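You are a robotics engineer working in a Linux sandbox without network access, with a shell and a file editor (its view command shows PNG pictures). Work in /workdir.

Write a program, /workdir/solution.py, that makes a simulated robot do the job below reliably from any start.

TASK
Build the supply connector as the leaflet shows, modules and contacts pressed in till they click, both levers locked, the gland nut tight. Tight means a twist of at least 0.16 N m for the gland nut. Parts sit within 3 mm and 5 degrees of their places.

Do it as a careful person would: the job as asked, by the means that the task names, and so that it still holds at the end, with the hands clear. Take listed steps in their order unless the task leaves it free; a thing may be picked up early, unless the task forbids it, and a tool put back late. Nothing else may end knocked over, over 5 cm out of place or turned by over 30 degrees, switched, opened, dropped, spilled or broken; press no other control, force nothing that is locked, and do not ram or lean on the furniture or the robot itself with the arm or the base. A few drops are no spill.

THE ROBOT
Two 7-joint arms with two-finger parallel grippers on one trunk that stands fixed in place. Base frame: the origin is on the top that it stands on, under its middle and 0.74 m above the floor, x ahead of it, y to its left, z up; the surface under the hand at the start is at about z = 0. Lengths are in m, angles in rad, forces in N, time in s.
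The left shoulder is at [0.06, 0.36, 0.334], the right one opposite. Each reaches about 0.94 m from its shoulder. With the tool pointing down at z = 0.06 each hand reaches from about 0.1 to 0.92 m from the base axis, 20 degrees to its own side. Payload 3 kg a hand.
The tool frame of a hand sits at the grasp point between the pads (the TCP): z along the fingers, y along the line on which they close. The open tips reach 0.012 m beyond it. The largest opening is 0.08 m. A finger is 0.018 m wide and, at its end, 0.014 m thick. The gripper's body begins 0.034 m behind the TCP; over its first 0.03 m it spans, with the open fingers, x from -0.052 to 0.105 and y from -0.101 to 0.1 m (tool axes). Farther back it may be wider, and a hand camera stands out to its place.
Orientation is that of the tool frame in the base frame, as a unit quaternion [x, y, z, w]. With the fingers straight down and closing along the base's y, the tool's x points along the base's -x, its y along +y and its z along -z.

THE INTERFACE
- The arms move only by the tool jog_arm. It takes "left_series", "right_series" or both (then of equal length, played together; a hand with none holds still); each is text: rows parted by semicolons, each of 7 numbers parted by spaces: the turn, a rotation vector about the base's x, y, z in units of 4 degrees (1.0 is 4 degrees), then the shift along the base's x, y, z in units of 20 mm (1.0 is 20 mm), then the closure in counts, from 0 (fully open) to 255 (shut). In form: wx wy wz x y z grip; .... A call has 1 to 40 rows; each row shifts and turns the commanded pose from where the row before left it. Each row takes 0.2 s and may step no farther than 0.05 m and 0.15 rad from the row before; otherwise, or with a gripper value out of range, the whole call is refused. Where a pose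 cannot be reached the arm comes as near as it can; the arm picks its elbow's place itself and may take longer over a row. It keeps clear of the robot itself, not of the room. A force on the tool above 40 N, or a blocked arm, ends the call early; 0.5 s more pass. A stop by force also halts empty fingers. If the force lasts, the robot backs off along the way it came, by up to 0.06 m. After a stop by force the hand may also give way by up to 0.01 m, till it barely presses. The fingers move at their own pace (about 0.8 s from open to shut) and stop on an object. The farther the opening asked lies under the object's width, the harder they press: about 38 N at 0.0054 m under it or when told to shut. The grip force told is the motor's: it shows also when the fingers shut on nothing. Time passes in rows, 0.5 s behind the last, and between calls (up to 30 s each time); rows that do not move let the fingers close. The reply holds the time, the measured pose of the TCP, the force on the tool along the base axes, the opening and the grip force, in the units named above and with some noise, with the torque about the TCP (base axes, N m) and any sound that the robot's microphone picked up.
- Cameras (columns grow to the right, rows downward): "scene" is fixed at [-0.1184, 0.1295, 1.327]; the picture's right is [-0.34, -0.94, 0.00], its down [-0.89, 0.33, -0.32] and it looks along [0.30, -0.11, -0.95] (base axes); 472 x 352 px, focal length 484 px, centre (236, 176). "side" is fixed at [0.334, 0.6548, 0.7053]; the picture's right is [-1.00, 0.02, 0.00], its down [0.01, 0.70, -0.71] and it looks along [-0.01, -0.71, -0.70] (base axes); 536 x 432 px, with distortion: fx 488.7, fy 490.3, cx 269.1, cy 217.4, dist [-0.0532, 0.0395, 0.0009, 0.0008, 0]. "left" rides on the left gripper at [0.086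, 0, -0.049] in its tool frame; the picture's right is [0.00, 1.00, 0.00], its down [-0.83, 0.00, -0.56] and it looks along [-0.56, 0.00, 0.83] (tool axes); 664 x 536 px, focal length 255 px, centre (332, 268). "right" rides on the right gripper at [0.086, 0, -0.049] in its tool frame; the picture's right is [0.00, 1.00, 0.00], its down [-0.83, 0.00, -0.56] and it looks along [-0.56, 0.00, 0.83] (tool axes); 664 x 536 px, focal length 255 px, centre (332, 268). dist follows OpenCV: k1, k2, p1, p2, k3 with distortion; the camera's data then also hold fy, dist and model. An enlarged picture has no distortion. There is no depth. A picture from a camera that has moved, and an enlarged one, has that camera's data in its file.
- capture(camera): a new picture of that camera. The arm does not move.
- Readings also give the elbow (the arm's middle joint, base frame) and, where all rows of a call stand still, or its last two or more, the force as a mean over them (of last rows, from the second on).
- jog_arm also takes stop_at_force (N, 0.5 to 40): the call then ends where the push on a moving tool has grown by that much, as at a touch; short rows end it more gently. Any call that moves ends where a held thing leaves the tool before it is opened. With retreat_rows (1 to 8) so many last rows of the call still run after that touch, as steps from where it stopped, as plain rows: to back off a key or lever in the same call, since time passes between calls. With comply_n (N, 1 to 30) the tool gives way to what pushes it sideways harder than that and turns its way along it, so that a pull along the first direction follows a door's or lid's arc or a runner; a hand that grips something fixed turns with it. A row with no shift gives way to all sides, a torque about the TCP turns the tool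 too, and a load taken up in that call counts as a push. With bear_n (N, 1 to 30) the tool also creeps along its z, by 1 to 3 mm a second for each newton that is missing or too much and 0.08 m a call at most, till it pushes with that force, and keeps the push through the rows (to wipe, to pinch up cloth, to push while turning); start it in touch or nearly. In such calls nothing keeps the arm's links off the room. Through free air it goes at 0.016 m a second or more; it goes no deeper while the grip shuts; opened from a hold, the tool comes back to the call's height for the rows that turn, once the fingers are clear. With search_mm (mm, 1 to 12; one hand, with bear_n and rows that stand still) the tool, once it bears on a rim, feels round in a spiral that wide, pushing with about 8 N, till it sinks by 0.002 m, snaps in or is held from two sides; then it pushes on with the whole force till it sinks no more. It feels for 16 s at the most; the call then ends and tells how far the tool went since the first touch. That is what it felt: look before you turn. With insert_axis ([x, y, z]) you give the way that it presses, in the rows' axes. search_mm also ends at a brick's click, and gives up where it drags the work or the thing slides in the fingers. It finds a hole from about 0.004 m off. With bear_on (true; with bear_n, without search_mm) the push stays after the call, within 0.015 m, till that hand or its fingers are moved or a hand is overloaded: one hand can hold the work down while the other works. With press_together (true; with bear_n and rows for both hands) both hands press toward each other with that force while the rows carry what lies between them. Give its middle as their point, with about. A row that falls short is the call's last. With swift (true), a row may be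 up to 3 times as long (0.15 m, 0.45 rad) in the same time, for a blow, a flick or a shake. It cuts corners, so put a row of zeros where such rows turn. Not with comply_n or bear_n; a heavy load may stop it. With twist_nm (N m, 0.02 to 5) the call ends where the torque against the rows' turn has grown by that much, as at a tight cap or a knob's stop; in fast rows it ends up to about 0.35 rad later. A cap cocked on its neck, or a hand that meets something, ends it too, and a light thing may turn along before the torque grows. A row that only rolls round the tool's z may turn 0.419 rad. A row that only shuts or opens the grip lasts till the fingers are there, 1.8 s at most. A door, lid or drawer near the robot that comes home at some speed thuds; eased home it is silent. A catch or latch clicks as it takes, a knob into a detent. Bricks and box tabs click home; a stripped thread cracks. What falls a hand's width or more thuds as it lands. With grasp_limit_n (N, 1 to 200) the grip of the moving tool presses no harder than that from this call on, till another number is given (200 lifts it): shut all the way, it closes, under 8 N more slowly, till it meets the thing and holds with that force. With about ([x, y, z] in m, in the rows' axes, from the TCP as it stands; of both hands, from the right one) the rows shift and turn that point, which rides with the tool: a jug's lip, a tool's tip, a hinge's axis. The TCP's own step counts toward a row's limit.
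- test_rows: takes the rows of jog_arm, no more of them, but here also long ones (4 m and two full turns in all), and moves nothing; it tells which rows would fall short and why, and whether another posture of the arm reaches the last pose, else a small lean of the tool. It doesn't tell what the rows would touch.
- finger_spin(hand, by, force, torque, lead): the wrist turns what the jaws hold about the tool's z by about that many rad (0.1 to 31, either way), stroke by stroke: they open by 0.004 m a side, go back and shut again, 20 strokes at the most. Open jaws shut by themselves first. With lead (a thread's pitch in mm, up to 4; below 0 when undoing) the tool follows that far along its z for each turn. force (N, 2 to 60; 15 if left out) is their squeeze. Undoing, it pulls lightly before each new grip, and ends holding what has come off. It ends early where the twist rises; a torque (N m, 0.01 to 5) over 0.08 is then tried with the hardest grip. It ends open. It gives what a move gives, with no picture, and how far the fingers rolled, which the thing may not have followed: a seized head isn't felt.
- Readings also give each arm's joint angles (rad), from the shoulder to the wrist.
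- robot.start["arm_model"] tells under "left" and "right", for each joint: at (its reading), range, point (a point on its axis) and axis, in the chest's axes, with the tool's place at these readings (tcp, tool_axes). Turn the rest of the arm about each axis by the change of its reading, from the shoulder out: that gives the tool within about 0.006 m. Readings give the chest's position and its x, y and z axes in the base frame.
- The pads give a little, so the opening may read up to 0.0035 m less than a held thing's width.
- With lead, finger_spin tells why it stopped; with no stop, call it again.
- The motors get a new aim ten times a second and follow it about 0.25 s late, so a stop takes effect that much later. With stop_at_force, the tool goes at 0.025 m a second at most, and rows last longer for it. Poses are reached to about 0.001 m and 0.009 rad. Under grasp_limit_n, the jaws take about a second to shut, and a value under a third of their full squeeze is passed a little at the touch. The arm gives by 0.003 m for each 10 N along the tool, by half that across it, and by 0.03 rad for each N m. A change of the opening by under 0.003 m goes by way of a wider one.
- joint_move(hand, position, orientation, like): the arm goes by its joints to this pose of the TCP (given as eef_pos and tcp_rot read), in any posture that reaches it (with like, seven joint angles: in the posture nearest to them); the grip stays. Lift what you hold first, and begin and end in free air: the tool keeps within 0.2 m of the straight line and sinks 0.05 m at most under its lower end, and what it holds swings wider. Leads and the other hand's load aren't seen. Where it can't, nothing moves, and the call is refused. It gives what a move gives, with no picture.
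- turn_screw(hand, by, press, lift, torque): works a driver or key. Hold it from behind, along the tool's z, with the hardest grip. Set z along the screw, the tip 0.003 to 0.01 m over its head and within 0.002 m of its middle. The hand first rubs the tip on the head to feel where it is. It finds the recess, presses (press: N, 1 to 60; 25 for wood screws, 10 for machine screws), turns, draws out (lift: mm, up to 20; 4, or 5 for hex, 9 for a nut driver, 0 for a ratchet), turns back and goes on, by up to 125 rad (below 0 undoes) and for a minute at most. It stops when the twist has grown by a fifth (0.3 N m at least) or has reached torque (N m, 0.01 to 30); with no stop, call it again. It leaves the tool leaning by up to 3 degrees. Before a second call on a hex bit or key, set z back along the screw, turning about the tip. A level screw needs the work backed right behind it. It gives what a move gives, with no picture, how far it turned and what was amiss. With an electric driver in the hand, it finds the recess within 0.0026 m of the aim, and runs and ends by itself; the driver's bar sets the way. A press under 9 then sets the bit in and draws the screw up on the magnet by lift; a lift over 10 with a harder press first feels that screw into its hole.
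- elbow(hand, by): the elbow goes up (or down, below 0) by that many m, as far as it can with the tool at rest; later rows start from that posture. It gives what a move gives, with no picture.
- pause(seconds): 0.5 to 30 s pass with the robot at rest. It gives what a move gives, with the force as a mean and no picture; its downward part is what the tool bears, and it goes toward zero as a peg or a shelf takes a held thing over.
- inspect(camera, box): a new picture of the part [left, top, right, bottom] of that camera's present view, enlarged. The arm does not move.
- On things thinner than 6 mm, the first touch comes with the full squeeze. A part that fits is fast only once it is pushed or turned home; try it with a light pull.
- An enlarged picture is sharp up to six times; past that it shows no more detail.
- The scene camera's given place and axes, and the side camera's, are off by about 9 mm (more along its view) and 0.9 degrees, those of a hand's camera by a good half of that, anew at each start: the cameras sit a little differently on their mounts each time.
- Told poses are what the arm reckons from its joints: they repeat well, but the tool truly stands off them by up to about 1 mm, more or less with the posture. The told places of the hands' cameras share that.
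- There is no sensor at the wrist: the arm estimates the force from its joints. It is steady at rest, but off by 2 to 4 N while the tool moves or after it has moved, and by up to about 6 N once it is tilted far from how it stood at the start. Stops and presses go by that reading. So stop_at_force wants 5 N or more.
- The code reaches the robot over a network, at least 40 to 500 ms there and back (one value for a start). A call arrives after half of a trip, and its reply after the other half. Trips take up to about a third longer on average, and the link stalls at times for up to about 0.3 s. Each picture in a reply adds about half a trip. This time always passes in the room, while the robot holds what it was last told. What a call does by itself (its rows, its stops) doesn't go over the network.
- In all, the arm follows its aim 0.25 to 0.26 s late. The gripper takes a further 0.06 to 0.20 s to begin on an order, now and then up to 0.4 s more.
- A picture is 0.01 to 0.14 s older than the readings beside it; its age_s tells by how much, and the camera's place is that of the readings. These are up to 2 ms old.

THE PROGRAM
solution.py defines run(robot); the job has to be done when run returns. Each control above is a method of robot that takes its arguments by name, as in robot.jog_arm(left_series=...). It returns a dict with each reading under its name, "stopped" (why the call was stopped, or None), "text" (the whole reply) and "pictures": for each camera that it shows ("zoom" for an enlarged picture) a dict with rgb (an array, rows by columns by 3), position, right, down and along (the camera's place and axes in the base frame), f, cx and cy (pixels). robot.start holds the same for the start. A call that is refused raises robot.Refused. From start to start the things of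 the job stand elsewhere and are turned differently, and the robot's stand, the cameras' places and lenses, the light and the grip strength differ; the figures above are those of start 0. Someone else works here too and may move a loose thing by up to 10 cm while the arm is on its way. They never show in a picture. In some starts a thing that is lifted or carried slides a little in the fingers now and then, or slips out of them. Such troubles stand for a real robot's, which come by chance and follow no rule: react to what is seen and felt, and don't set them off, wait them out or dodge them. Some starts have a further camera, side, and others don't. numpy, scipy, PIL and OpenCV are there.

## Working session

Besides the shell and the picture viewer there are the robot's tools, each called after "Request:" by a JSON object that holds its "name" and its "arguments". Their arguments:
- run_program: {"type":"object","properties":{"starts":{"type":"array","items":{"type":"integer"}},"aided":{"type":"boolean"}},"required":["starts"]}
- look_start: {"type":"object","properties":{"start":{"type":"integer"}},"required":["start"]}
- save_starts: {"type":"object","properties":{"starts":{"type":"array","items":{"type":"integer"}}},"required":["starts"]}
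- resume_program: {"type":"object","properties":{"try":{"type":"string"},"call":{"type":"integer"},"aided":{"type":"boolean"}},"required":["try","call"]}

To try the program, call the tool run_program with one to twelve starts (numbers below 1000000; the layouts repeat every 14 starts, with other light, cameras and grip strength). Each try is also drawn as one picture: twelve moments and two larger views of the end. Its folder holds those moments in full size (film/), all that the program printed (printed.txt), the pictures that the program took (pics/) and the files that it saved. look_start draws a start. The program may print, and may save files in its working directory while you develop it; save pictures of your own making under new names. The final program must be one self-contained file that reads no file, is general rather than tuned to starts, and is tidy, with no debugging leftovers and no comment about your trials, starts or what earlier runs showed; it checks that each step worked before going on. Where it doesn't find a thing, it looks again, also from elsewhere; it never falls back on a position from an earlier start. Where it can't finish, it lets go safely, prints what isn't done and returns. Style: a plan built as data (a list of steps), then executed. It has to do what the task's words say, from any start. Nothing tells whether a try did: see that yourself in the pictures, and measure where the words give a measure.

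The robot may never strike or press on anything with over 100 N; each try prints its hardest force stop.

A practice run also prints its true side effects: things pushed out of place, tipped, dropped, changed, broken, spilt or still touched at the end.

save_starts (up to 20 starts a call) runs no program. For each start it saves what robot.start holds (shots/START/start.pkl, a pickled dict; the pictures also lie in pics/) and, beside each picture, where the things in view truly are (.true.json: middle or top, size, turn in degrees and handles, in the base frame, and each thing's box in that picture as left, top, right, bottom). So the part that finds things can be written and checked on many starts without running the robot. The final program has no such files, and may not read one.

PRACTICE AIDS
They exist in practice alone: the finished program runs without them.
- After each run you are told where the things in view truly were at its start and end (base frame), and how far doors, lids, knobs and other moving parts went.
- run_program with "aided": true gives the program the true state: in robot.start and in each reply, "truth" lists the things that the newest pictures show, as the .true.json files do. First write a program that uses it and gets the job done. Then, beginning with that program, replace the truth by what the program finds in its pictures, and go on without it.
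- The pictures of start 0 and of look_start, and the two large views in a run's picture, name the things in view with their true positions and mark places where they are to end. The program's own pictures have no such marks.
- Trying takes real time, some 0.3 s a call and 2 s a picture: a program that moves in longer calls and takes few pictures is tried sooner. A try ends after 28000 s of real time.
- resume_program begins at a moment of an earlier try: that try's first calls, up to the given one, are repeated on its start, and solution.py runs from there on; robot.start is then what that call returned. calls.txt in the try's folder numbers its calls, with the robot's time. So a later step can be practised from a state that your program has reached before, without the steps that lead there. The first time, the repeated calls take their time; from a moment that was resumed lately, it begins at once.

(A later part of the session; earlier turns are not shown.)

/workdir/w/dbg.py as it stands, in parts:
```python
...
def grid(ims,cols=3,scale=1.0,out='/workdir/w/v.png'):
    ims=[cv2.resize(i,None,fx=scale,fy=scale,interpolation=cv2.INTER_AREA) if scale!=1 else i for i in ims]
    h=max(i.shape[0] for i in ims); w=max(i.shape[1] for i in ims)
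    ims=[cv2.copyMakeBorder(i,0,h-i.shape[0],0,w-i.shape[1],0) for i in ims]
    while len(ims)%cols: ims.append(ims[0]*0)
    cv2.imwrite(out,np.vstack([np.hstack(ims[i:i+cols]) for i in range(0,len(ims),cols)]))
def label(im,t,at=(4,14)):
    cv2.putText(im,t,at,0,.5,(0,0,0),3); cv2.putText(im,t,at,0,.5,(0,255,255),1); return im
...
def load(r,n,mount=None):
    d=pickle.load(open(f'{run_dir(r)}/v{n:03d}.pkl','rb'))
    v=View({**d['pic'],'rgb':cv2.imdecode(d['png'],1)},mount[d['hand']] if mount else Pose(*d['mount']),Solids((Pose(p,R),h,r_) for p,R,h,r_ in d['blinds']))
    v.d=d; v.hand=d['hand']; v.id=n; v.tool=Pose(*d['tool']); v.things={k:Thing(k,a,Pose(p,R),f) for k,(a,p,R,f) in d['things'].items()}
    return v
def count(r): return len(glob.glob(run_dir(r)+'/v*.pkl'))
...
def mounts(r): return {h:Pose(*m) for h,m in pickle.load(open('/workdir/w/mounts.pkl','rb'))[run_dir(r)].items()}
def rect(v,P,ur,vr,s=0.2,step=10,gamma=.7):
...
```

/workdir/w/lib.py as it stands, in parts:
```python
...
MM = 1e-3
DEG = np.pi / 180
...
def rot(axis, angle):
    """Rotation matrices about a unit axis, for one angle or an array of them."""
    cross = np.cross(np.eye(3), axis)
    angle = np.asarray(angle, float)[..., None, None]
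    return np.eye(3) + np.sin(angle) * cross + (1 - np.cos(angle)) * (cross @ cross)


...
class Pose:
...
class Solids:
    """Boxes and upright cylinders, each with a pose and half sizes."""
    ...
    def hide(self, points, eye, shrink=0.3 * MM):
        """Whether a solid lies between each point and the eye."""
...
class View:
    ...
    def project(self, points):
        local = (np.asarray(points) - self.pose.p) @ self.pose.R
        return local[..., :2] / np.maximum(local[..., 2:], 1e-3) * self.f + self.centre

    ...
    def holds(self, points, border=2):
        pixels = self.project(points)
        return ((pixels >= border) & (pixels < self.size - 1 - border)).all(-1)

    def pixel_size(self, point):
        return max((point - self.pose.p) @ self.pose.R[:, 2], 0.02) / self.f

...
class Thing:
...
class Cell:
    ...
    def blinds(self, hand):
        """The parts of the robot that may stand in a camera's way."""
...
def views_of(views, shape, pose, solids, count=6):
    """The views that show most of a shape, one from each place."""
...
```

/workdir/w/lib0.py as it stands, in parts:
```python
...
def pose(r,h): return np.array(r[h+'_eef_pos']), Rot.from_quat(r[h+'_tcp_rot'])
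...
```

```bash
cd /workdir && cat w/dev.py w/tail.py w/build.sh w/dbg.py w/t17.py w/t18.py w/e3.py w/e5.py w/e6.py w/mock.py /tmp/m/mk.py; grep -v 'TABLE\|^ *[0-9]*:' w/e2.py | cut -c1-200 | head -60
```

```text
# ===== development hooks =====
import pickle, time, traceback, sys
np.set_printoptions(precision=4,suppress=True,linewidth=200)
def short(r): return ' | '.join(l for l in r['text'].split('\n') if not l.startswith(('left_','right_','chest','clock','left joints allow','right joints allow')))
def show(P): return '%s yaw %.2f tilt %.2f'%(np.round(P.p*1e3,2),np.arctan2(P.R[1,0],P.R[0,0])/DEG,np.arccos(np.clip(P.R[2,2],-1,1))/DEG)
DEV=dict(n=0,calls=0,log=open('calls.log','w'),tag='',truth={})
def gaps(cell,h,q):
    c=arm_spheres(link_frames(h,q)); T=tool_frames(h,q); o=HANDS[1-HANDS.index(h)]; oc=arm_spheres(link_frames(o,cell.joints(o)))
    f=lambda a:'%d@%d'%(a.min()*1e3,a.argmin()); out=''
    for nm,S in (('feet',FEET),('stand',STAND)):
        d=S.distance(c)-LINK_RADII
        out+=' %s links %s hand %s'%(nm,[f(d[:,LINK_OF==k].min(1)) for k in range(2,6)],f((S.distance(carried(HAND_SPHERES,*T))-HAND_SPHERES[:,3]).min(1)))
    g=lambda i,j:f(sphere_gap(c[:,LINK_OF==i],LINK_RADII[LINK_OF==i],c[:,LINK_OF==j],LINK_RADII[LINK_OF==j]))
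    return out+' other '+f(sphere_gap(c[:,LINK_OF>0],LINK_RADII[LINK_OF>0],oc,LINK_RADII))+' self %s'%{(i,j):g(i,j) for i,j in ((0,5),(0,6),(1,4),(1,5),(1,6),(2,6),(4,6))}+' room '+f(joint_room(q))
_ask=Cell.ask
def ask(self,control,**k):
    DEV['calls']+=1
    h=k.get('hand') or k.get('camera') or ('left' if 'left_series' in k else 'right')
    try: r=_ask(self,control,**k)
    except Exception as e:
        print('EXC',DEV['calls'],control,e,file=DEV['log'],flush=True); DEV['calls']-=1
        if control=='joint_move': print('EXC from',self.joints(h).tolist(),'to',np.round(k['like'],3).tolist(),gaps(self,h,np.linspace(self.joints(h),k['like'],30)),file=DEV['log'],flush=True)
        raise
    o={a:(len(b.split(';')) if a.endswith('series') else b) for a,b in k.items() if a not in('position','orientation','like','hand','camera')}
    if h in HANDS:
        print(DEV['calls'],'t=%.1f'%r['clock'],control,h,o,'p',np.round(self.tool(h).p*1e3,1),'F',r[h+'_contact_force'],'open %.1f'%(r[h+'_opening']*1e3),'g',r[h+'_grasp_force'],('q %s drift %.2f'%(r[h+'_joint angles'],np.abs(self.joints(h)-k['like']).max()) if control=='joint_move' else ''),'' if control in('inspect','capture') else short(r),file=DEV['log'],flush=True)
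    if r.get('truth'): DEV['truth']=r['truth']
    return r
Cell.ask=ask
_look=Cell.look
def look(self,hand,box=None):
    v=_look(self,hand,box); DEV['n']+=1; v.id=DEV['n']
    pic=self.now['pictures'][hand if box is None else 'zoom']
    pickle.dump(dict(png=cv2.imencode('.png',v.rgb)[1],pic={a:b for a,b in pic.items() if a!='rgb'},hand=hand,mount=(self.mounts[hand].p,self.mounts[hand].R),
        blinds=[(p.p,p.R,h,r) for p,h,r in v.blinds.items],tool=(self.tool(hand).p,self.tool(hand).R),opening=self.opening(hand),call=DEV['calls'],truth=self.now.get('truth'),
        things={n:(t.kind,t.pose.p,t.pose.R,t.fitted) for n,t in self.things.items()},levers=dict(self.lever_angles),
        load=self.loads[hand] and (self.loads[hand][0].name,self.loads[hand][1].p,self.loads[hand][1].R),caller=[f.name for f in traceback.extract_stack()[-5:-1]]),open('v%03d.pkl'%DEV['n'],'wb'))
    print('     view',DEV['n'],file=DEV['log'],flush=True)
    return v
Cell.look=look
def dump(cell,tag):
    d={k:v for k,v in cell.__dict__.items() if k not in('robot','now')}
    def enc(x):
        if isinstance(x,Pose): return ('Pose',x.p,x.R)
        if isinstance(x,Thing): return ('Thing',{k:enc(v) for k,v in x.__dict__.items()})
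        if isinstance(x,dict): return {k:enc(v) for k,v in x.items()}
        if isinstance(x,tuple): return ('tuple',[enc(v) for v in x])
        return x
    pickle.dump((enc(d),DEV['calls'],DEV['n'],{k:v for k,v in cell.now.items() if k!='pictures'},cell.robot.start['pictures']),open(f's{tag}.pkl','wb')); print('STATE',tag,'call',DEV['calls'])
def restore(robot,path):
    d,DEV['calls'],DEV['n'],now,pics=pickle.load(open(path,'rb'))
    def dec(x):
        if isinstance(x,dict): return {k:dec(v) for k,v in x.items()}
        if isinstance(x,tuple):
            if x[0]=='Pose': return Pose(x[1],x[2])
            if x[0]=='Thing': return Thing(**dec(x[1]))
            return tuple(dec(v) for v in x[1])
        return x
    robot.start.update({**now,**robot.start,'pictures':pics})
    cell=Cell(robot); cell.__dict__.update(dec(d))
    for h,l in cell.loads.items():
        if l: cell.loads[h]=cell.things[l[0].name],l[1]
    return cell
def from_truth(cell,robot):
    LAY=pickle.load(open('/workdir/w/layouts.pkl','rb'))
    for k,L in LAY.items():
        c=[t['centre'] for t in robot.start['truth'] if t['name']=='connector leaflet'][0]
        a,p,R=L['leaflet']
        if np.linalg.norm((p+R@[.0965,0,0]-c)[:2])<.003: break
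    print('layout',k)
    for n,(a,p,R) in L.items(): cell.things[n]=Thing(n,a,Pose(p,R))
    cell.surveyed=True


_run=run
def run(robot):
    real=sys.stdout; sys.stdout=DEV['log']
    DEV['real']=real
    try: _run(robot); print('END',file=DEV['log'])
    except Exception as e:
        traceback.print_exc(file=DEV['log']); print('CRASH',repr(e)[:200],file=real)
    finally:
        DEV['log'].flush(); sys.stdout=real
#!/bin/bash
# build.sh            -> w/lib.py
# build.sh final      -> solution.py without hooks
# build.sh dev [file] -> solution.py with hooks (and a driver)
cd /workdir; cat src/[a-y]_*.py > w/lib.py
if [ "$1" = final ]; then cp w/lib.py solution.py; fi
if [ "$1" = dev ]; then cat w/lib.py w/dev.py $2 w/tail.py > solution.py; fi
import cv2, numpy as np, json, glob, pickle
from lib import *
def overlay(view, items, others=None, gamma=0.7, zoom=1):
    g=(255*(view.rgb[...,::-1]/255.)**gamma).astype(np.uint8)
    g=cv2.resize(g,None,fx=zoom,fy=zoom,interpolation=cv2.INTER_CUBIC) if zoom!=1 else g.copy()
    for shape,pose in items:
        m=Marks(view,shape,pose,others or Solids(),0)
        sup=Match([m],[np.eye(6)]).support(np.zeros(6)) if len(m.weight) else []
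        for p,a,s in zip(m.pixels,m.across,sup):
            t=a[::-1]*[1,-1]*2; p=(p+.5)*zoom-.5
            cv2.line(g,tuple(np.round((p-t)*16).astype(int)),tuple(np.round((p+t)*16).astype(int)),(0,int(255*min(1,s*1.5)),int(255*min(1,2*(1-s)))),1,cv2.LINE_AA,4)
    return g
def grid(ims,cols=3,scale=1.0,out='/workdir/w/v.png'):
    ims=[cv2.resize(i,None,fx=scale,fy=scale,interpolation=cv2.INTER_AREA) if scale!=1 else i for i in ims]
    h=max(i.shape[0] for i in ims); w=max(i.shape[1] for i in ims)
    ims=[cv2.copyMakeBorder(i,0,h-i.shape[0],0,w-i.shape[1],0) for i in ims]
    while len(ims)%cols: ims.append(ims[0]*0)
    cv2.imwrite(out,np.vstack([np.hstack(ims[i:i+cols]) for i in range(0,len(ims),cols)]))
def label(im,t,at=(4,14)):
    cv2.putText(im,t,at,0,.5,(0,0,0),3); cv2.putText(im,t,at,0,.5,(0,255,255),1); return im
def old(n):
    import meas
    c=meas.L(n); R=c['R']
    return View(dict(position=c['t'],right=R[:,0],down=R[:,1],along=R[:,2],f=c['f'],cx=c['cx'],cy=c['cy'],rgb=c['rgb']))
def show(P): return '%s yaw %.2f tilt %.2f'%(np.round(P.p*1e3,2),np.arctan2(P.R[1,0],P.R[0,0])/DEG,np.arccos(np.clip(P.R[2,2],-1,1))/DEG)
def run_dir(r): return sorted(glob.glob(f'/workdir/runs/{r}*'))[-1] if not str(r).startswith('/') else r
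def load(r,n,mount=None):
    d=pickle.load(open(f'{run_dir(r)}/v{n:03d}.pkl','rb'))
    v=View({**d['pic'],'rgb':cv2.imdecode(d['png'],1)},mount[d['hand']] if mount else Pose(*d['mount']),Solids((Pose(p,R),h,r_) for p,R,h,r_ in d['blinds']))
    v.d=d; v.hand=d['hand']; v.id=n; v.tool=Pose(*d['tool']); v.things={k:Thing(k,a,Pose(p,R),f) for k,(a,p,R,f) in d['things'].items()}
    return v
def count(r): return len(glob.glob(run_dir(r)+'/v*.pkl'))
np.set_printoptions(precision=4,suppress=True,linewidth=200)
def mounts(r): return {h:Pose(*m) for h,m in pickle.load(open('/workdir/w/mounts.pkl','rb'))[run_dir(r)].items()}
def rect(v,P,ur,vr,s=0.2,step=10,gamma=.7):
    "plane z=0 of pose P; u along P.x, v along P.y; mm"
    u,w=np.meshgrid(np.arange(*ur,s),np.arange(*vr,s)); px=v.project(P(np.stack([u,w,0*u],-1)*MM)).astype(np.float32)
    g=cv2.remap(np.ascontiguousarray(v.rgb[...,::-1]),px,None,cv2.INTER_CUBIC); g=(255*(g/255.)**gamma).astype(np.uint8); o=g.copy()
    for a in range(-1000,1000,step):
        x=int(round((a-ur[0])/s)); y=int(round((a-vr[0])/s)); cv2.line(o,(x,0),(x,len(g)),(0,255,255)); cv2.line(o,(0,y),(g.shape[1],y),(0,255,255))
    g=cv2.addWeighted(g,.8,o,.2,0)
    for a in range(-1000,1000,step):
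        x=int(round((a-ur[0])/s)); y=int(round((a-vr[0])/s)); cv2.putText(g,str(a),(x+1,10),0,.33,(0,255,255)); cv2.putText(g,str(a),(0,y-1),0,.33,(0,255,255))
    return g
from dbg import *; import time,sys
LAY=pickle.load(open('layouts.pkl','rb'))
def data(k):
    r='016_start29' if k==1 else '017_start%d'%(28+k); m=mounts(r)
    vs=[load(r,i,m) for i in range(2,count(r)+1)]
    return [v for v in vs if v.pose.p[2]>.3],{n:Thing(n,a,Pose(p,R)) for n,(a,p,R) in LAY[k].items()}
if __name__=='__main__':
  for k in map(int,sys.argv[1:]):
    vs,T=data(k); hy=T['housing'].pose.p[1]; t=time.time()
    E=EdgeMap(vs,(-.03,hy-.585),(.55,hy+.585)); print(k,len(vs),len(E.edges),time.time()-t)
    I=np.eye(3); LY=rot(X,90*DEG); LX=rot(Y,90*DEG)
    for kind,Rs,hs in (('hood',[I],[0]),('frame',[I],[0,.004]),('gasket',[I],[0,.01]),('tray',[I],[0]),('rack',[I],[0]),('rest',[I],[0]),('nut',[I],[0,.004]),('plug',[I,LY],[0,.004]),('module',[I,LY,LX],[0,.004]),('contact',[I,LY],[0,.004,.01])):
        S=SHAPES[kind]; t=time.time(); tr=[x for x in T.values() if x.kind==kind]
        c=E.candidates(S,[resting(S,R,h) for R in Rs for h in hs],len(tr)*2+6)
        o=''
        for s,P in c:
            d=[np.linalg.norm(x.middle-P(S.middle)) for x in tr]; ot=min(T.values(),key=lambda x:x.solids().distance(P(S.middle)[None])[0])
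            o+=' %.2f%s'%(s,'*%d'%(min(d)*1e3) if d and min(d)<.012 else ot.kind[:2] if ot.solids().distance(P(S.middle)[None])[0]<.02 else '')
        print('  ',kind,'%.1fs'%(time.time()-t),o)
from t17 import *
def floors(E,solids,top):
    rel=E.relief(solids); out={}
    for l in np.unique(rel[(rel>=0)&(rel<=top/E.LAYER)]):
        if (rel==l).sum()>60: out[l*E.LAYER]=ndimage.binary_dilation(rel==l,iterations=2)&(rel>=0)
    return out
for k in map(int,sys.argv[1:]):
    vs,T=data(k); hy=T['housing'].pose.p[1]; t=time.time()
    E=EdgeMap(vs,(-.03,hy-.585),(.55,hy+.585)); print(k,T['contact'].pose.p,T['contact2'].pose.p)
    known=FEET+STAND+T['housing'].solids()+T['leaflet'].solids()+lever_solids(1,0).placed(T['housing'].pose)+lever_solids(-1,0).placed(T['housing'].pose)
    for x in T.values():
        if x.kind in('hood','frame','gasket','tray','rack','rest'): known+=x.solids()
    for kind,Rs in (('nut',[UPRIGHT]),('module',[UPRIGHT,ON_FACE,ON_SIDE]),('plug',[UPRIGHT,ON_FACE]),('contact',[UPRIGHT,ON_FACE])):
        S=SHAPES[kind]; tr=[x for x in T.values() if x.kind==kind]; F=floors(E,known,.012)
        for R in Rs:
            t=time.time(); c=E.candidates(S,R,F,len(tr)+3 if R is UPRIGHT else 4); o=''
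            for s,P in c:
                d=[np.linalg.norm(x.middle-P(S.middle)) for x in tr]; ot=min(T.values(),key=lambda x:x.solids().distance(P(S.middle)[None])[0])
                vv=views_of(vs,S,P,known)
                f=fit_shape(vv,S,P,on_the_level(3*MM,10*DEG),known)
                g=[fit_shape([v],S,f.pose,freedom([X*MM,Y*MM]),known) for v in vv]
                o+=' %.2f/%.2f/%.2f%s'%(s,f.share,np.average([a.share for a in g],weights=[a.amount+1e-9 for a in g]),'*%d'%(min(d)*1e3) if d and min(d)<.012 else ot.kind[:2] if ot.solids().distance(P(S.middle)[None])[0]<.02 else '')
            print('  ',kind,'%.1fs'%(time.time()-t),o)
        for x in tr: known+=x.solids()

def run(robot):
    cell=Cell(robot)
    for h in HANDS:
        t=cell.tool(h); cell.jog(h,[Pose([*t.p[:2],max(t.p[2],0.36)],t.R)],0.2)
    from_truth(cell,robot)
    for h in HANDS: calibrate(cell,h)
    steps=[('frame','housing',Pose([0,0,.040]))]+[(m,'frame',Pose([0,(2.5-i)*POCKET_PITCH,.003])) for i,m in enumerate(MODULES)]
    steps+=[('contact','black module',Pose([HOLE_OFFSET,0,.022])),('contact2','black module',Pose([-HOLE_OFFSET,0,.022])),('gasket','housing',Pose([0,0,.036])),('hood','housing',Pose([0,0,.042]))]
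    for i,s in enumerate(steps):
        dump(cell,i); fit_part(cell,*s)
    dump(cell,'end')

STEPS=[('frame','housing',Pose([0,0,.040]))]+[(m,'frame',Pose([0,(2.5-i)*POCKET_PITCH,.003])) for i,m in enumerate(MODULES)]
STEPS+=[('contact','black module',Pose([HOLE_OFFSET,0,.022])),('contact2','black module',Pose([-HOLE_OFFSET,0,.022])),('gasket','housing',Pose([0,0,.036])),('hood','housing',Pose([0,0,.042]))]
def run(robot):
    cell=restore(robot,'/workdir/runs/022_start0/s5.pkl')
    for i,s in list(enumerate(STEPS))[5:]:
        dump(cell,i); fit_part(cell,*s)
    dump(cell,'end')

def run(robot):
    cell=restore(robot,'/workdir/runs/031_start0/sp.pkl'); hand='right'
    def tr():
        cell.look(hand); print('W',[t for t in DEV['truth'] if t['name']=='gland nut'])
    tr()
    for T in (.2,.2,.25,.3,.4,.5,.7,1,1.5,2):
        cell.ask('finger_spin',hand=hand,by=3,force=15,torque=T,lead=1.5); print('W',T,cell.tool(hand).p*1e3, cell.force(hand),cell.now[hand+'_torque'],short(cell.now)[40:],cell.opening(hand),cell.joints(hand)[6])
        cell.look(hand); print('W    ',[(t['centre'],t['yaw']) for t in DEV['truth'] if t['name']=='gland nut'])
import pickle, numpy as np
from lib import *
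class Mock:
    class Refused(Exception): pass
    def __init__(s,k):
        s.start=pickle.load(open(f'/workdir/shots/{k}/start.pkl','rb')); s.r=dict(s.start); s.t=0
        s.q={h:np.array(s.r[h+'_joint angles']) for h in HANDS}; s.open={h:.08 for h in HANDS}
        import json,glob
        s.start['truth']=[t for f in glob.glob(f'/workdir/shots/{k}/pics/*.true.json') for t in json.load(open(f))['things']]
        s.cmd={h:Pose(*tool_frames(h,s.q[h])) for h in HANDS}
    def reply(s,**k):
        r=dict(clock=s.t,stopped=None,text='',pictures={})
        for h in HANDS:
            p,R=tool_frames(h,s.q[h]); r.update({h+'_eef_pos':p.tolist(),h+'_tcp_rot':Rotation.from_matrix(R).as_quat().tolist(),h+'_joint angles':s.q[h].round(3).tolist(),h+'_opening':s.open[h],h+'_grasp_force':0,h+'_contact_force':[0,0,0]})
        r.update(k); return r
    def joint_move(s,hand,position,orientation,like):
        s.t+=1.3+1.3*np.abs(s.q[hand]-like).max(); s.q[hand]=np.array(like); s.cmd[hand]=Pose(*tool_frames(hand,s.q[hand])); return s.reply()
    def jog_arm(s,left_series=None,right_series=None,**k):
        h='left' if left_series else 'right'
        for row in (left_series or right_series).split(';'):
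            v=np.array(row.split(),float); c=s.cmd[h]; assert np.linalg.norm(v[3:6])*.02<=.05 and np.linalg.norm(v[:3])*4*DEG<=.15
            s.cmd[h]=Pose(c.p+v[3:6]*.02,turn(v[:3]*4*DEG)@c.R); q,ok=follow(h,s.q[h][None],s.cmd[h]); s.q[h]=q[0]; s.open[h]=.08*(1-v[6]/255); s.t+=.2
            if joint_room(q[0])<0 or not ok[0]: return s.reply(text='hand out of reach')
        return s.reply()
    def pic(s,h,box=(0,0,664,536)):
        c=Pose(*tool_frames(h,s.q[h]))*CAMERA; z=664/(box[2]-box[0])
        return dict(rgb=np.zeros((536,664,3),np.uint8),position=c.p,right=c.R[:,0],down=c.R[:,1],along=c.R[:,2],f=254.9*z,cx=(332-box[0])*z,cy=(268-box[1])*z)
    def capture(s,camera): return dict(text='',pictures={camera:s.pic(camera)})
    def inspect(s,camera,box): return dict(text='',pictures={'zoom':s.pic(camera,box)})
import sys,time; sys.path.insert(0,'/workdir'); sys.path.insert(0,'/workdir/w')
import solution as S, mock
S.calibrate=lambda c,h:None
t=time.time(); S.run(mock.Mock(int(sys.argv[1]))); print(time.time()-t)
TAB={('module frame', 0.367, 0.086): 0.02, ('red gasket', 0.216, -0.255): 0.02, ('connector hood', 0.449, -0.334): 0.02, ('blue gland plug', 0.35, -0.139): 0.02, ('beige signal module', 0.371, 0.259):

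def run(robot):
    cell=Cell(robot)
    for h in HANDS:
        t=cell.tool(h); cell.jog(h,[Pose([*t.p[:2],max(t.p[2],0.36)],t.R)],0.2)
    hy=[TAB[k] for k in [(t['name'],*t['centre'][:2]) for t in robot.start['truth']] if k in TAB][0]
    cell.rest('left')
    p=np.array([.27,0,0]); cell.go_and_see('left',p,eyes_round(p,.45,(0,45,90),(10,20)),(0,20*DEG)); cell.look('left')
    H=Pose([.255,hy,0]); cell.things['housing']=Thing('housing','housing',H,True)
    corners=H(cuboid(62,137,(0,50)))
    for h in HANDS:
        sgn=1 if h=='left' else -1
        for yaw in (-70,0,70):
            p=H([0,0,.03]); cell.go_and_see(h,p,eyes_round(p,.21,np.arange(-20,21,20)+180+yaw,(20,30)),np.array([-15,0,15])*DEG+yaw*DEG); cell.look(h,corners)
        for y,bear in [(.14,180),(.14,0),(.42,0),(.42,180)]:
            p=H([0,sgn*y,0]); t=time.time()
            try: cell.go_and_see(h,p,eyes_round(p,.42,(bear-20,bear,bear+20),(15,23)),np.array([-20,0,20])*DEG)
            except Trouble as e: print('TROUBLE',h,y,e); continue
            lens=cell.lens(h)
            for cx in (-145,145):
                for cy in (-435,-145,145,435):
                    pts=H(np.array([[cx+a,cy+b,z] for a in np.linspace(-150,150,7) for b in np.linspace(-150,150,7) for z in (0,40)])*MM)
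                    ok=lens.holds(pts)&~lens.blinds.hide(pts,lens.pose.p)&(unit(lens.pose.p-pts)[:,2]>np.cos(52*DEG))
                    if ok.mean()>.5: print(h,y,bear,cx,cy,ok.mean().round(2)); cell.look(h,pts[ok])
```

View /workdir/start0/pics/000_side.png

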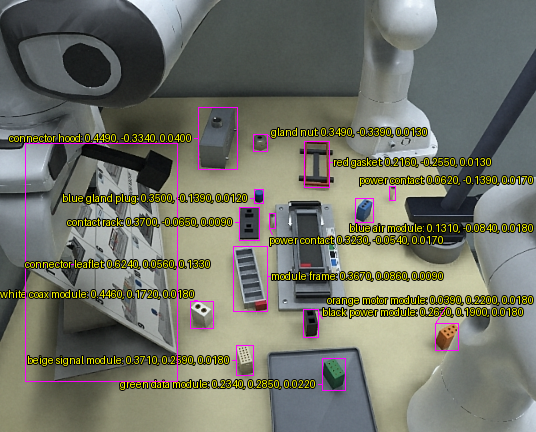

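```bash
cd /workdir/w && cat t15.py && python t15.py 0 1 2 3 4 5 6 7 8 9 10 11 12 13; ls ../runs; cat ../runs/031_start0/printed.txt | head -30; ls ../runs/031_start0 | head -30
```

```text
from dbg import *
LAY=pickle.load(open('layouts.pkl','rb'))
ims=[]
col={'beige':(170,200,220),'blue':(255,80,0),'black':(20,20,20),'green':(0,160,0),'orange':(0,120,255),'white':(255,255,255)}
for k,L in LAY.items():
    im=np.full((330,640,3),130,np.uint8)
    def px(p): return (int(250-p[1]*500),int(310-p[0]*500))
    def draw(S,c):
        for P,h,r in S.items:
            if r: cv2.circle(im,px(P.p),max(1,int(h[0]*500)),c,-1)
            else:
                pts=P(np.array(list(product(*[(-a,a) for a in h])))); cv2.fillConvexPoly(im,cv2.convexHull(np.array([px(p) for p in pts])),c)
    draw(FEET+STAND,(200,200,200))
    for n in sorted(L,key=lambda n:n not in('tray','rest','rack')):
        a,p,R=L[n]; t=Thing(n,a,Pose(p,R))
        c=col.get(n.split()[0]) or {'tray':(100,100,100),'gasket':(0,0,255),'hood':(160,100,100),'plug':(255,200,0),'nut':(0,255,255),'contact':(255,0,255),'frame':(180,255,180),'housing':(80,80,80),'leaflet':(220,220,220)}.get(a,(50,50,50))
        draw(t.solids(),c)
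    label(im,str(k)); ims.append(im)
grid(ims,3,0.85)
002_start0
004_start13
005_start0
006_start0
007_start0
008_start0
009_start0
010_start0
011_start0
016_start29
017_start28
017_start30
017_start31
017_start32
017_start33
017_start34
017_start35
017_start36
017_start37
017_start38
017_start39
017_start41
018_start0
019_start0
020_start0
021_start0
022_start0
023_start0
024_start0
025_start0
026_start0
027_start0
028_start0
029_start0
030_start0
031_start0
032_start0
calls.log
calls.txt
film
film.png
pics
printed.txt
sm.pkl
sn.pkl
so.pkl
solution.py
sp.pkl
v109.pkl
v110.pkl
v111.pkl
v112.pkl
v113.pkl
v114.pkl
v115.pkl
v116.pkl
v117.pkl
v118.pkl
v119.pkl
v120.pkl
v121.pkl
v122.pkl
v123.pkl
v124.pkl
v125.pkl
v126.pkl
```

View /workdir/w/v.png

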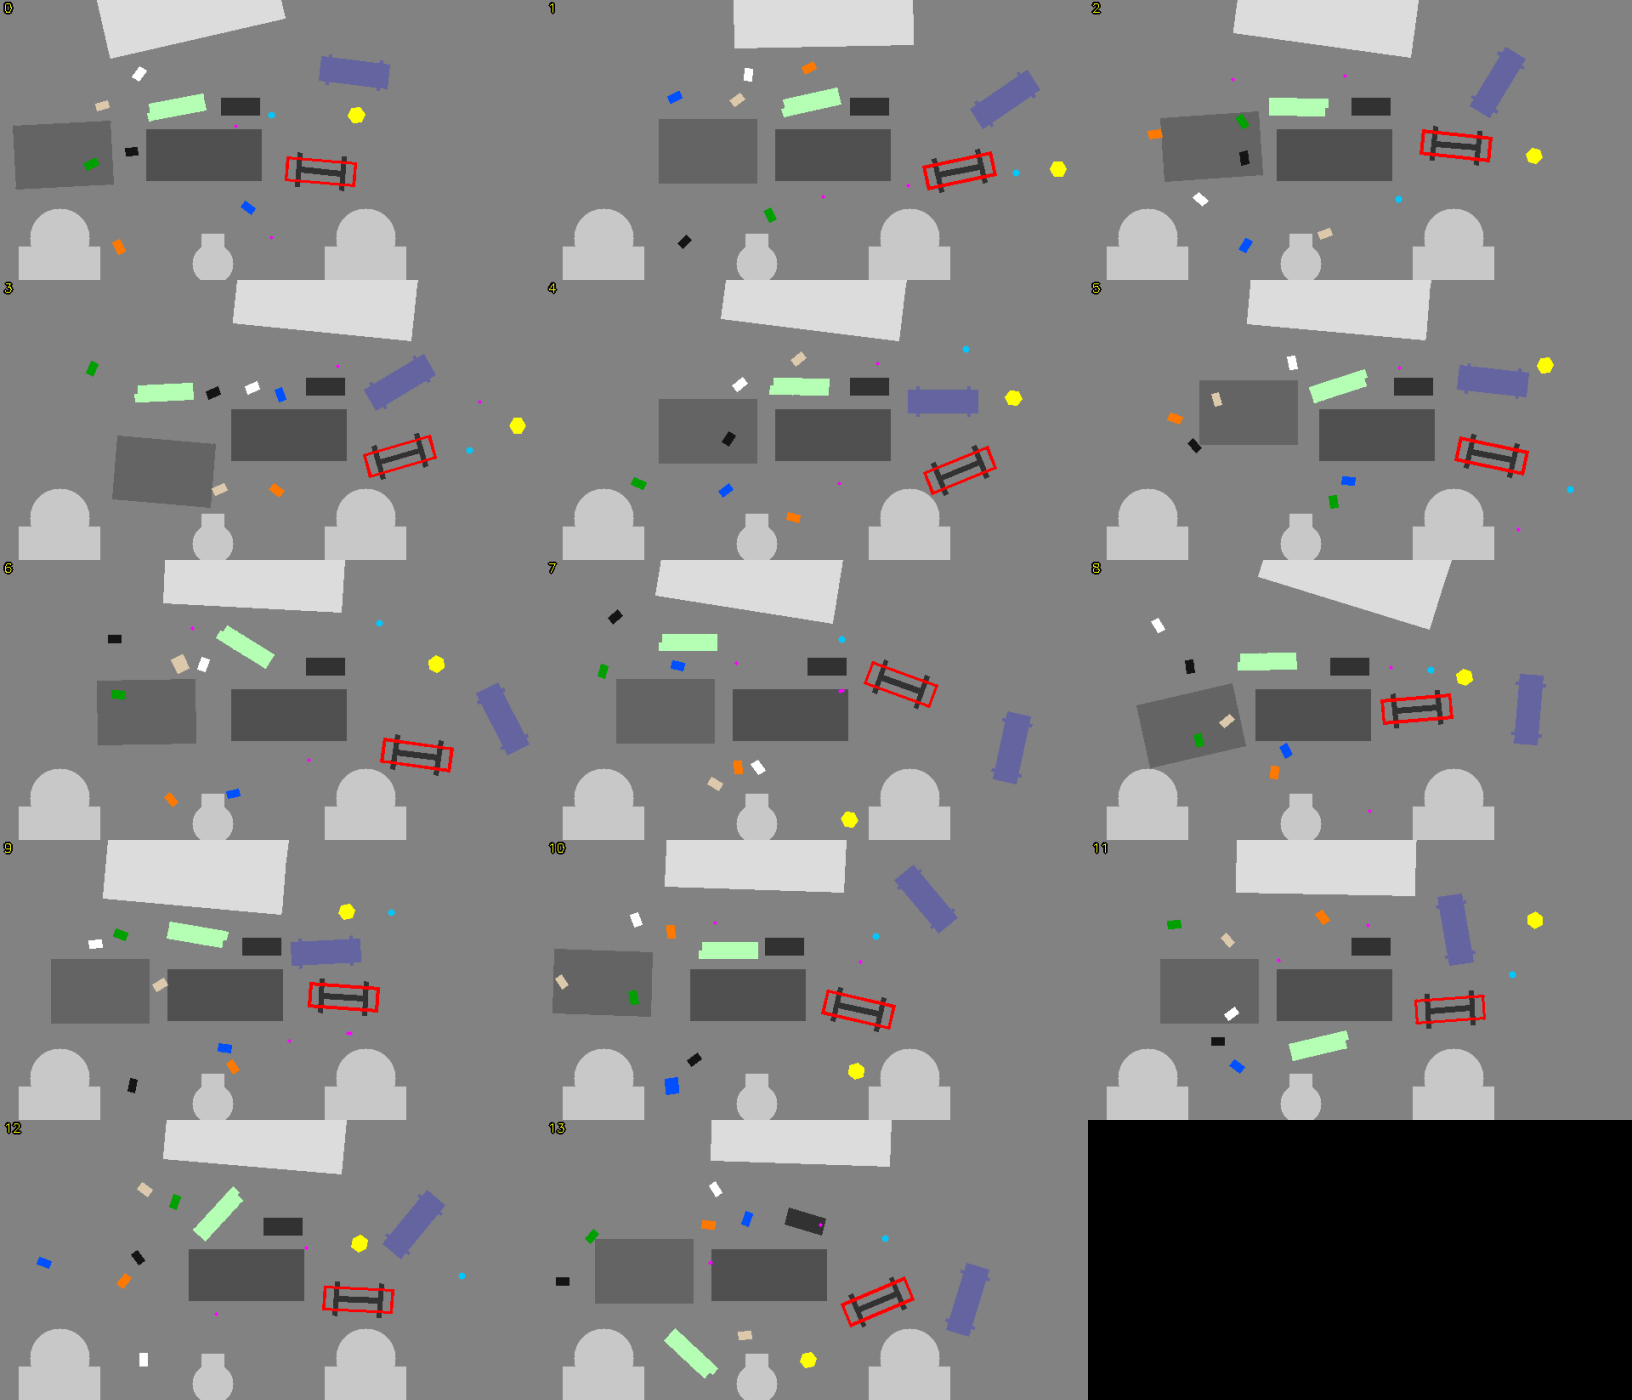

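```bash
cd /workdir/w && cat > t19.py <<'E'
from dbg import *
LAY=pickle.load(open('layouts.pkl','rb'))
ims=[]
for k in (0,1,2,3,4,5,6,7,8,9,10,11,13):
    r='016_start29' if k==1 else '017_start%d'%(28+k); m=mounts(r)
    a,p,R=LAY[k]['housing']; H=Pose(p,R)
    v=load(r,3,m)
    P=H*Pose([0,0,.0101],rot(Z,90*DEG))
    u,w=np.meshgrid(np.arange(-80,80,.4),np.arange(30,60,.4)); px=v.project(P(np.stack([-u,w,0*u],-1)*MM)).astype(np.float32)
    g=cv2.remap(np.ascontiguousarray(v.rgb[...,::-1]),px,None,cv2.INTER_CUBIC)
    a,p,R=LAY[k]['leaflet']; L=Pose(p,R)*Pose(R=rot(Y,26.8*DEG))
    u,w=np.meshgrid(np.arange(-215,215,1.075),np.arange(300,0,-1.075)); pts=L(np.stack([0*u,-u,w],-1)*MM)
    vs=[load(r,i,m) for i in range(1,count(r)+1)]
    v=max(vs,key=lambda v:(v.holds(pts[::10,::10].reshape(-1,3))&~v.blinds.hide(pts[::10,::10].reshape(-1,3),v.pose.p)).mean())
    g2=cv2.remap(np.ascontiguousarray(v.rgb[...,::-1]),v.project(pts).astype(np.float32),None,cv2.INTER_CUBIC)
    ims.append(label(np.vstack([g[:,:400],g2[:,:400]]),str(k)))
grid(ims,4)
E
python t19.py
```

```text
(no output)
```

View /workdir/w/v.png

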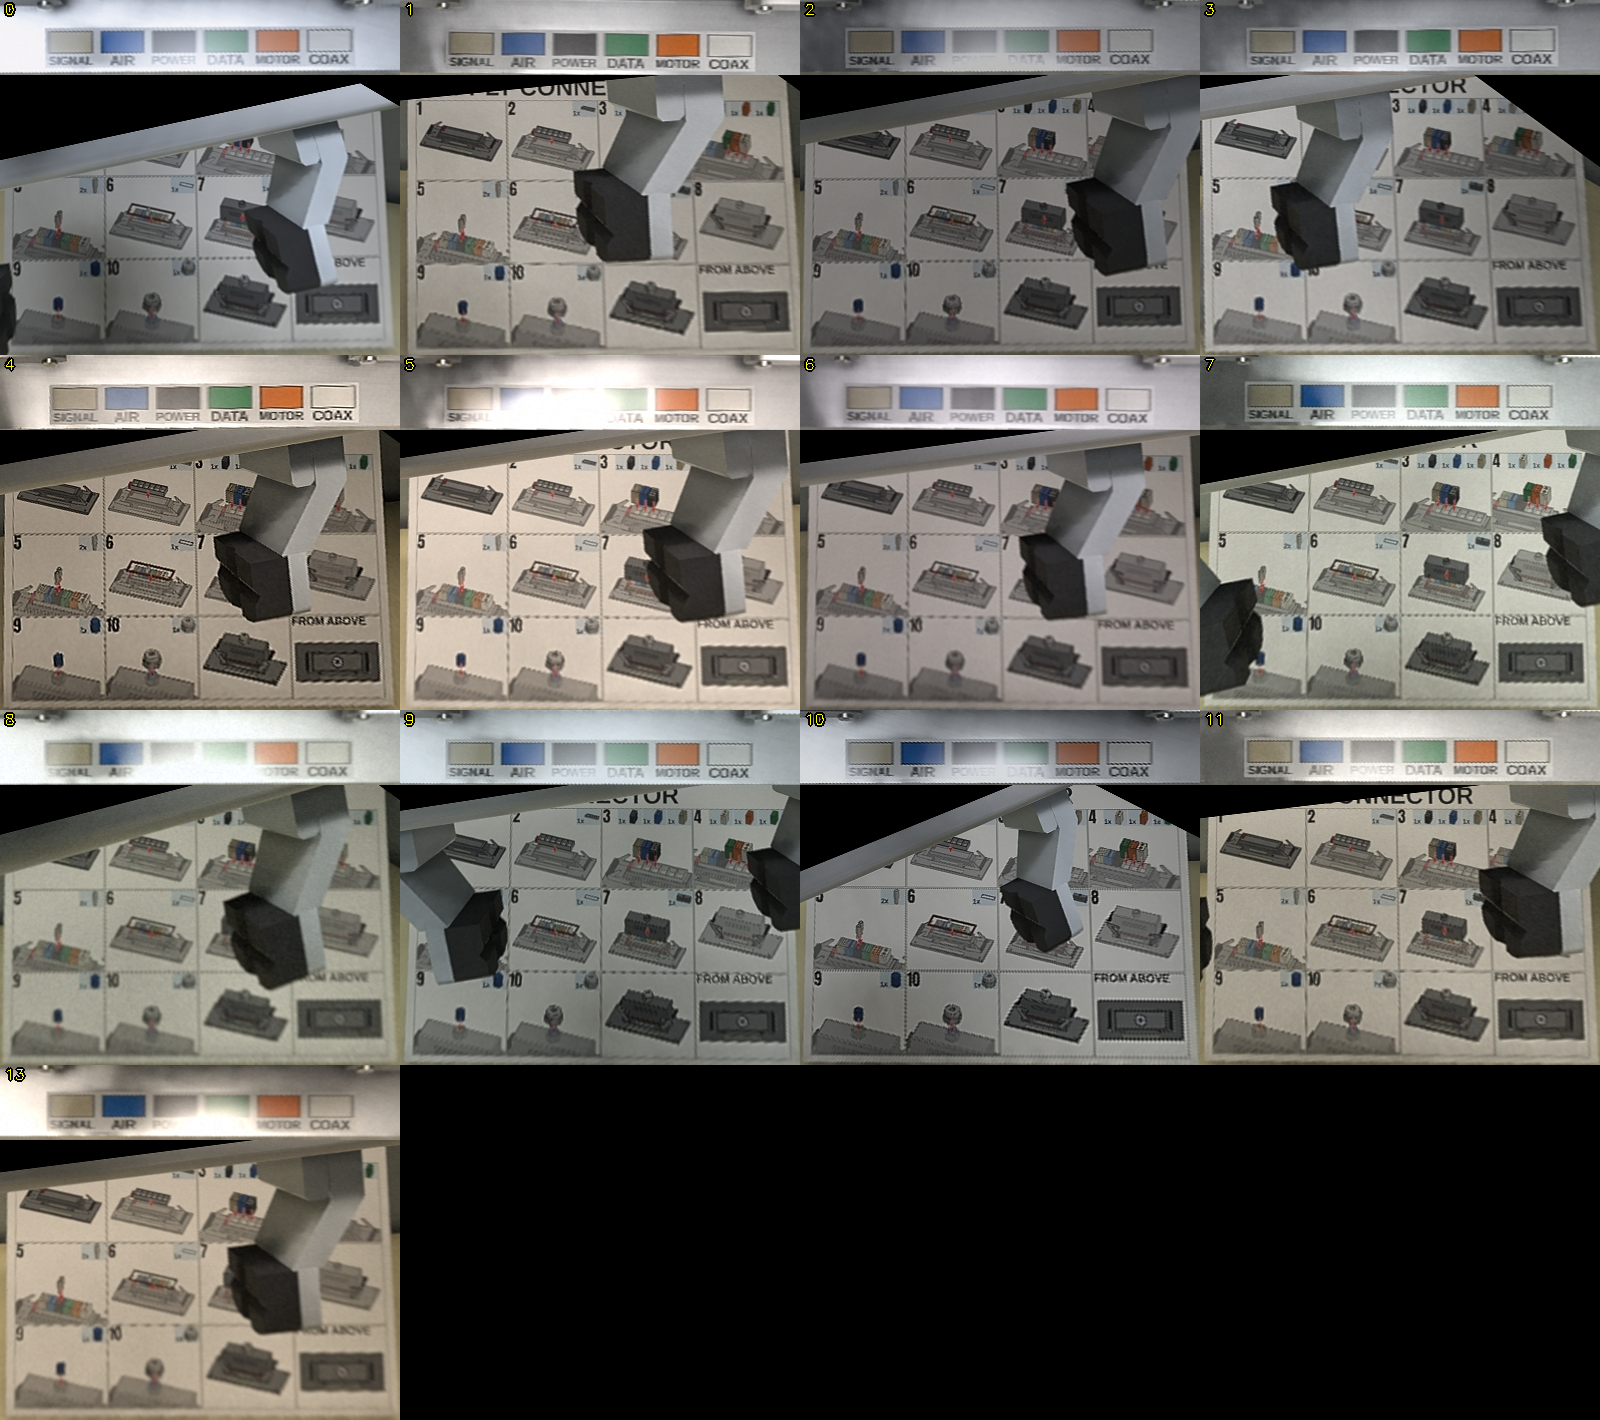

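```bash
cd /workdir/w && cat > t20.py <<'E'
from dbg import *
LAY=pickle.load(open('layouts.pkl','rb'))
ims=[]
for k in (1,9):
    r='016_start29' if k==1 else '017_start%d'%(28+k); m=mounts(r)
    a,p,R=LAY[k]['leaflet']; L=Pose(p,R)*Pose(R=rot(Y,26.8*DEG))*Pose(R=np.c_[-Y,-Z,X])
    vs=[load(r,i,m) for i in range(1,count(r)+1)]
    pts=L(np.array([[a,-b,0] for a in range(-200,201,20) for b in range(0,300,20)])*MM)
    v=max(vs,key=lambda v:(v.holds(pts)&~v.blinds.hide(pts,v.pose.p)).mean())
    ims.append(rect(v,L,(-230,230),(-310,20),.6,50))
for k,n in ((6,'beige module'),(10,'blue module'),(13,'contact2'),(7,'contact2')):
    r='017_start%d'%(28+k); m=mounts(r); vs=[load(r,i,m) for i in range(2,count(r)+1)]
    a,p,R=LAY[k][n]; t=Thing(n,a,Pose(p,R)); row=[]
    for v in views_of(vs,t.shape,t.pose,Solids(),5):
        c=v.project(t.middle); s=.035/v.pixel_size(t.middle)
        u,w=np.meshgrid(np.linspace(-s,s,150),np.linspace(-s,s,150))
        row.append(cv2.remap(np.ascontiguousarray(v.rgb[...,::-1]),(np.dstack([u,w])+c).astype(np.float32),None,cv2.INTER_CUBIC))
    ims.append(np.hstack(row+[row[0]*0]*(5-len(row))))
grid(ims[:2]+[np.vstack(ims[2:4]),np.vstack(ims[4:])],2)
E
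python t20.py
```

```text
(no output)
```

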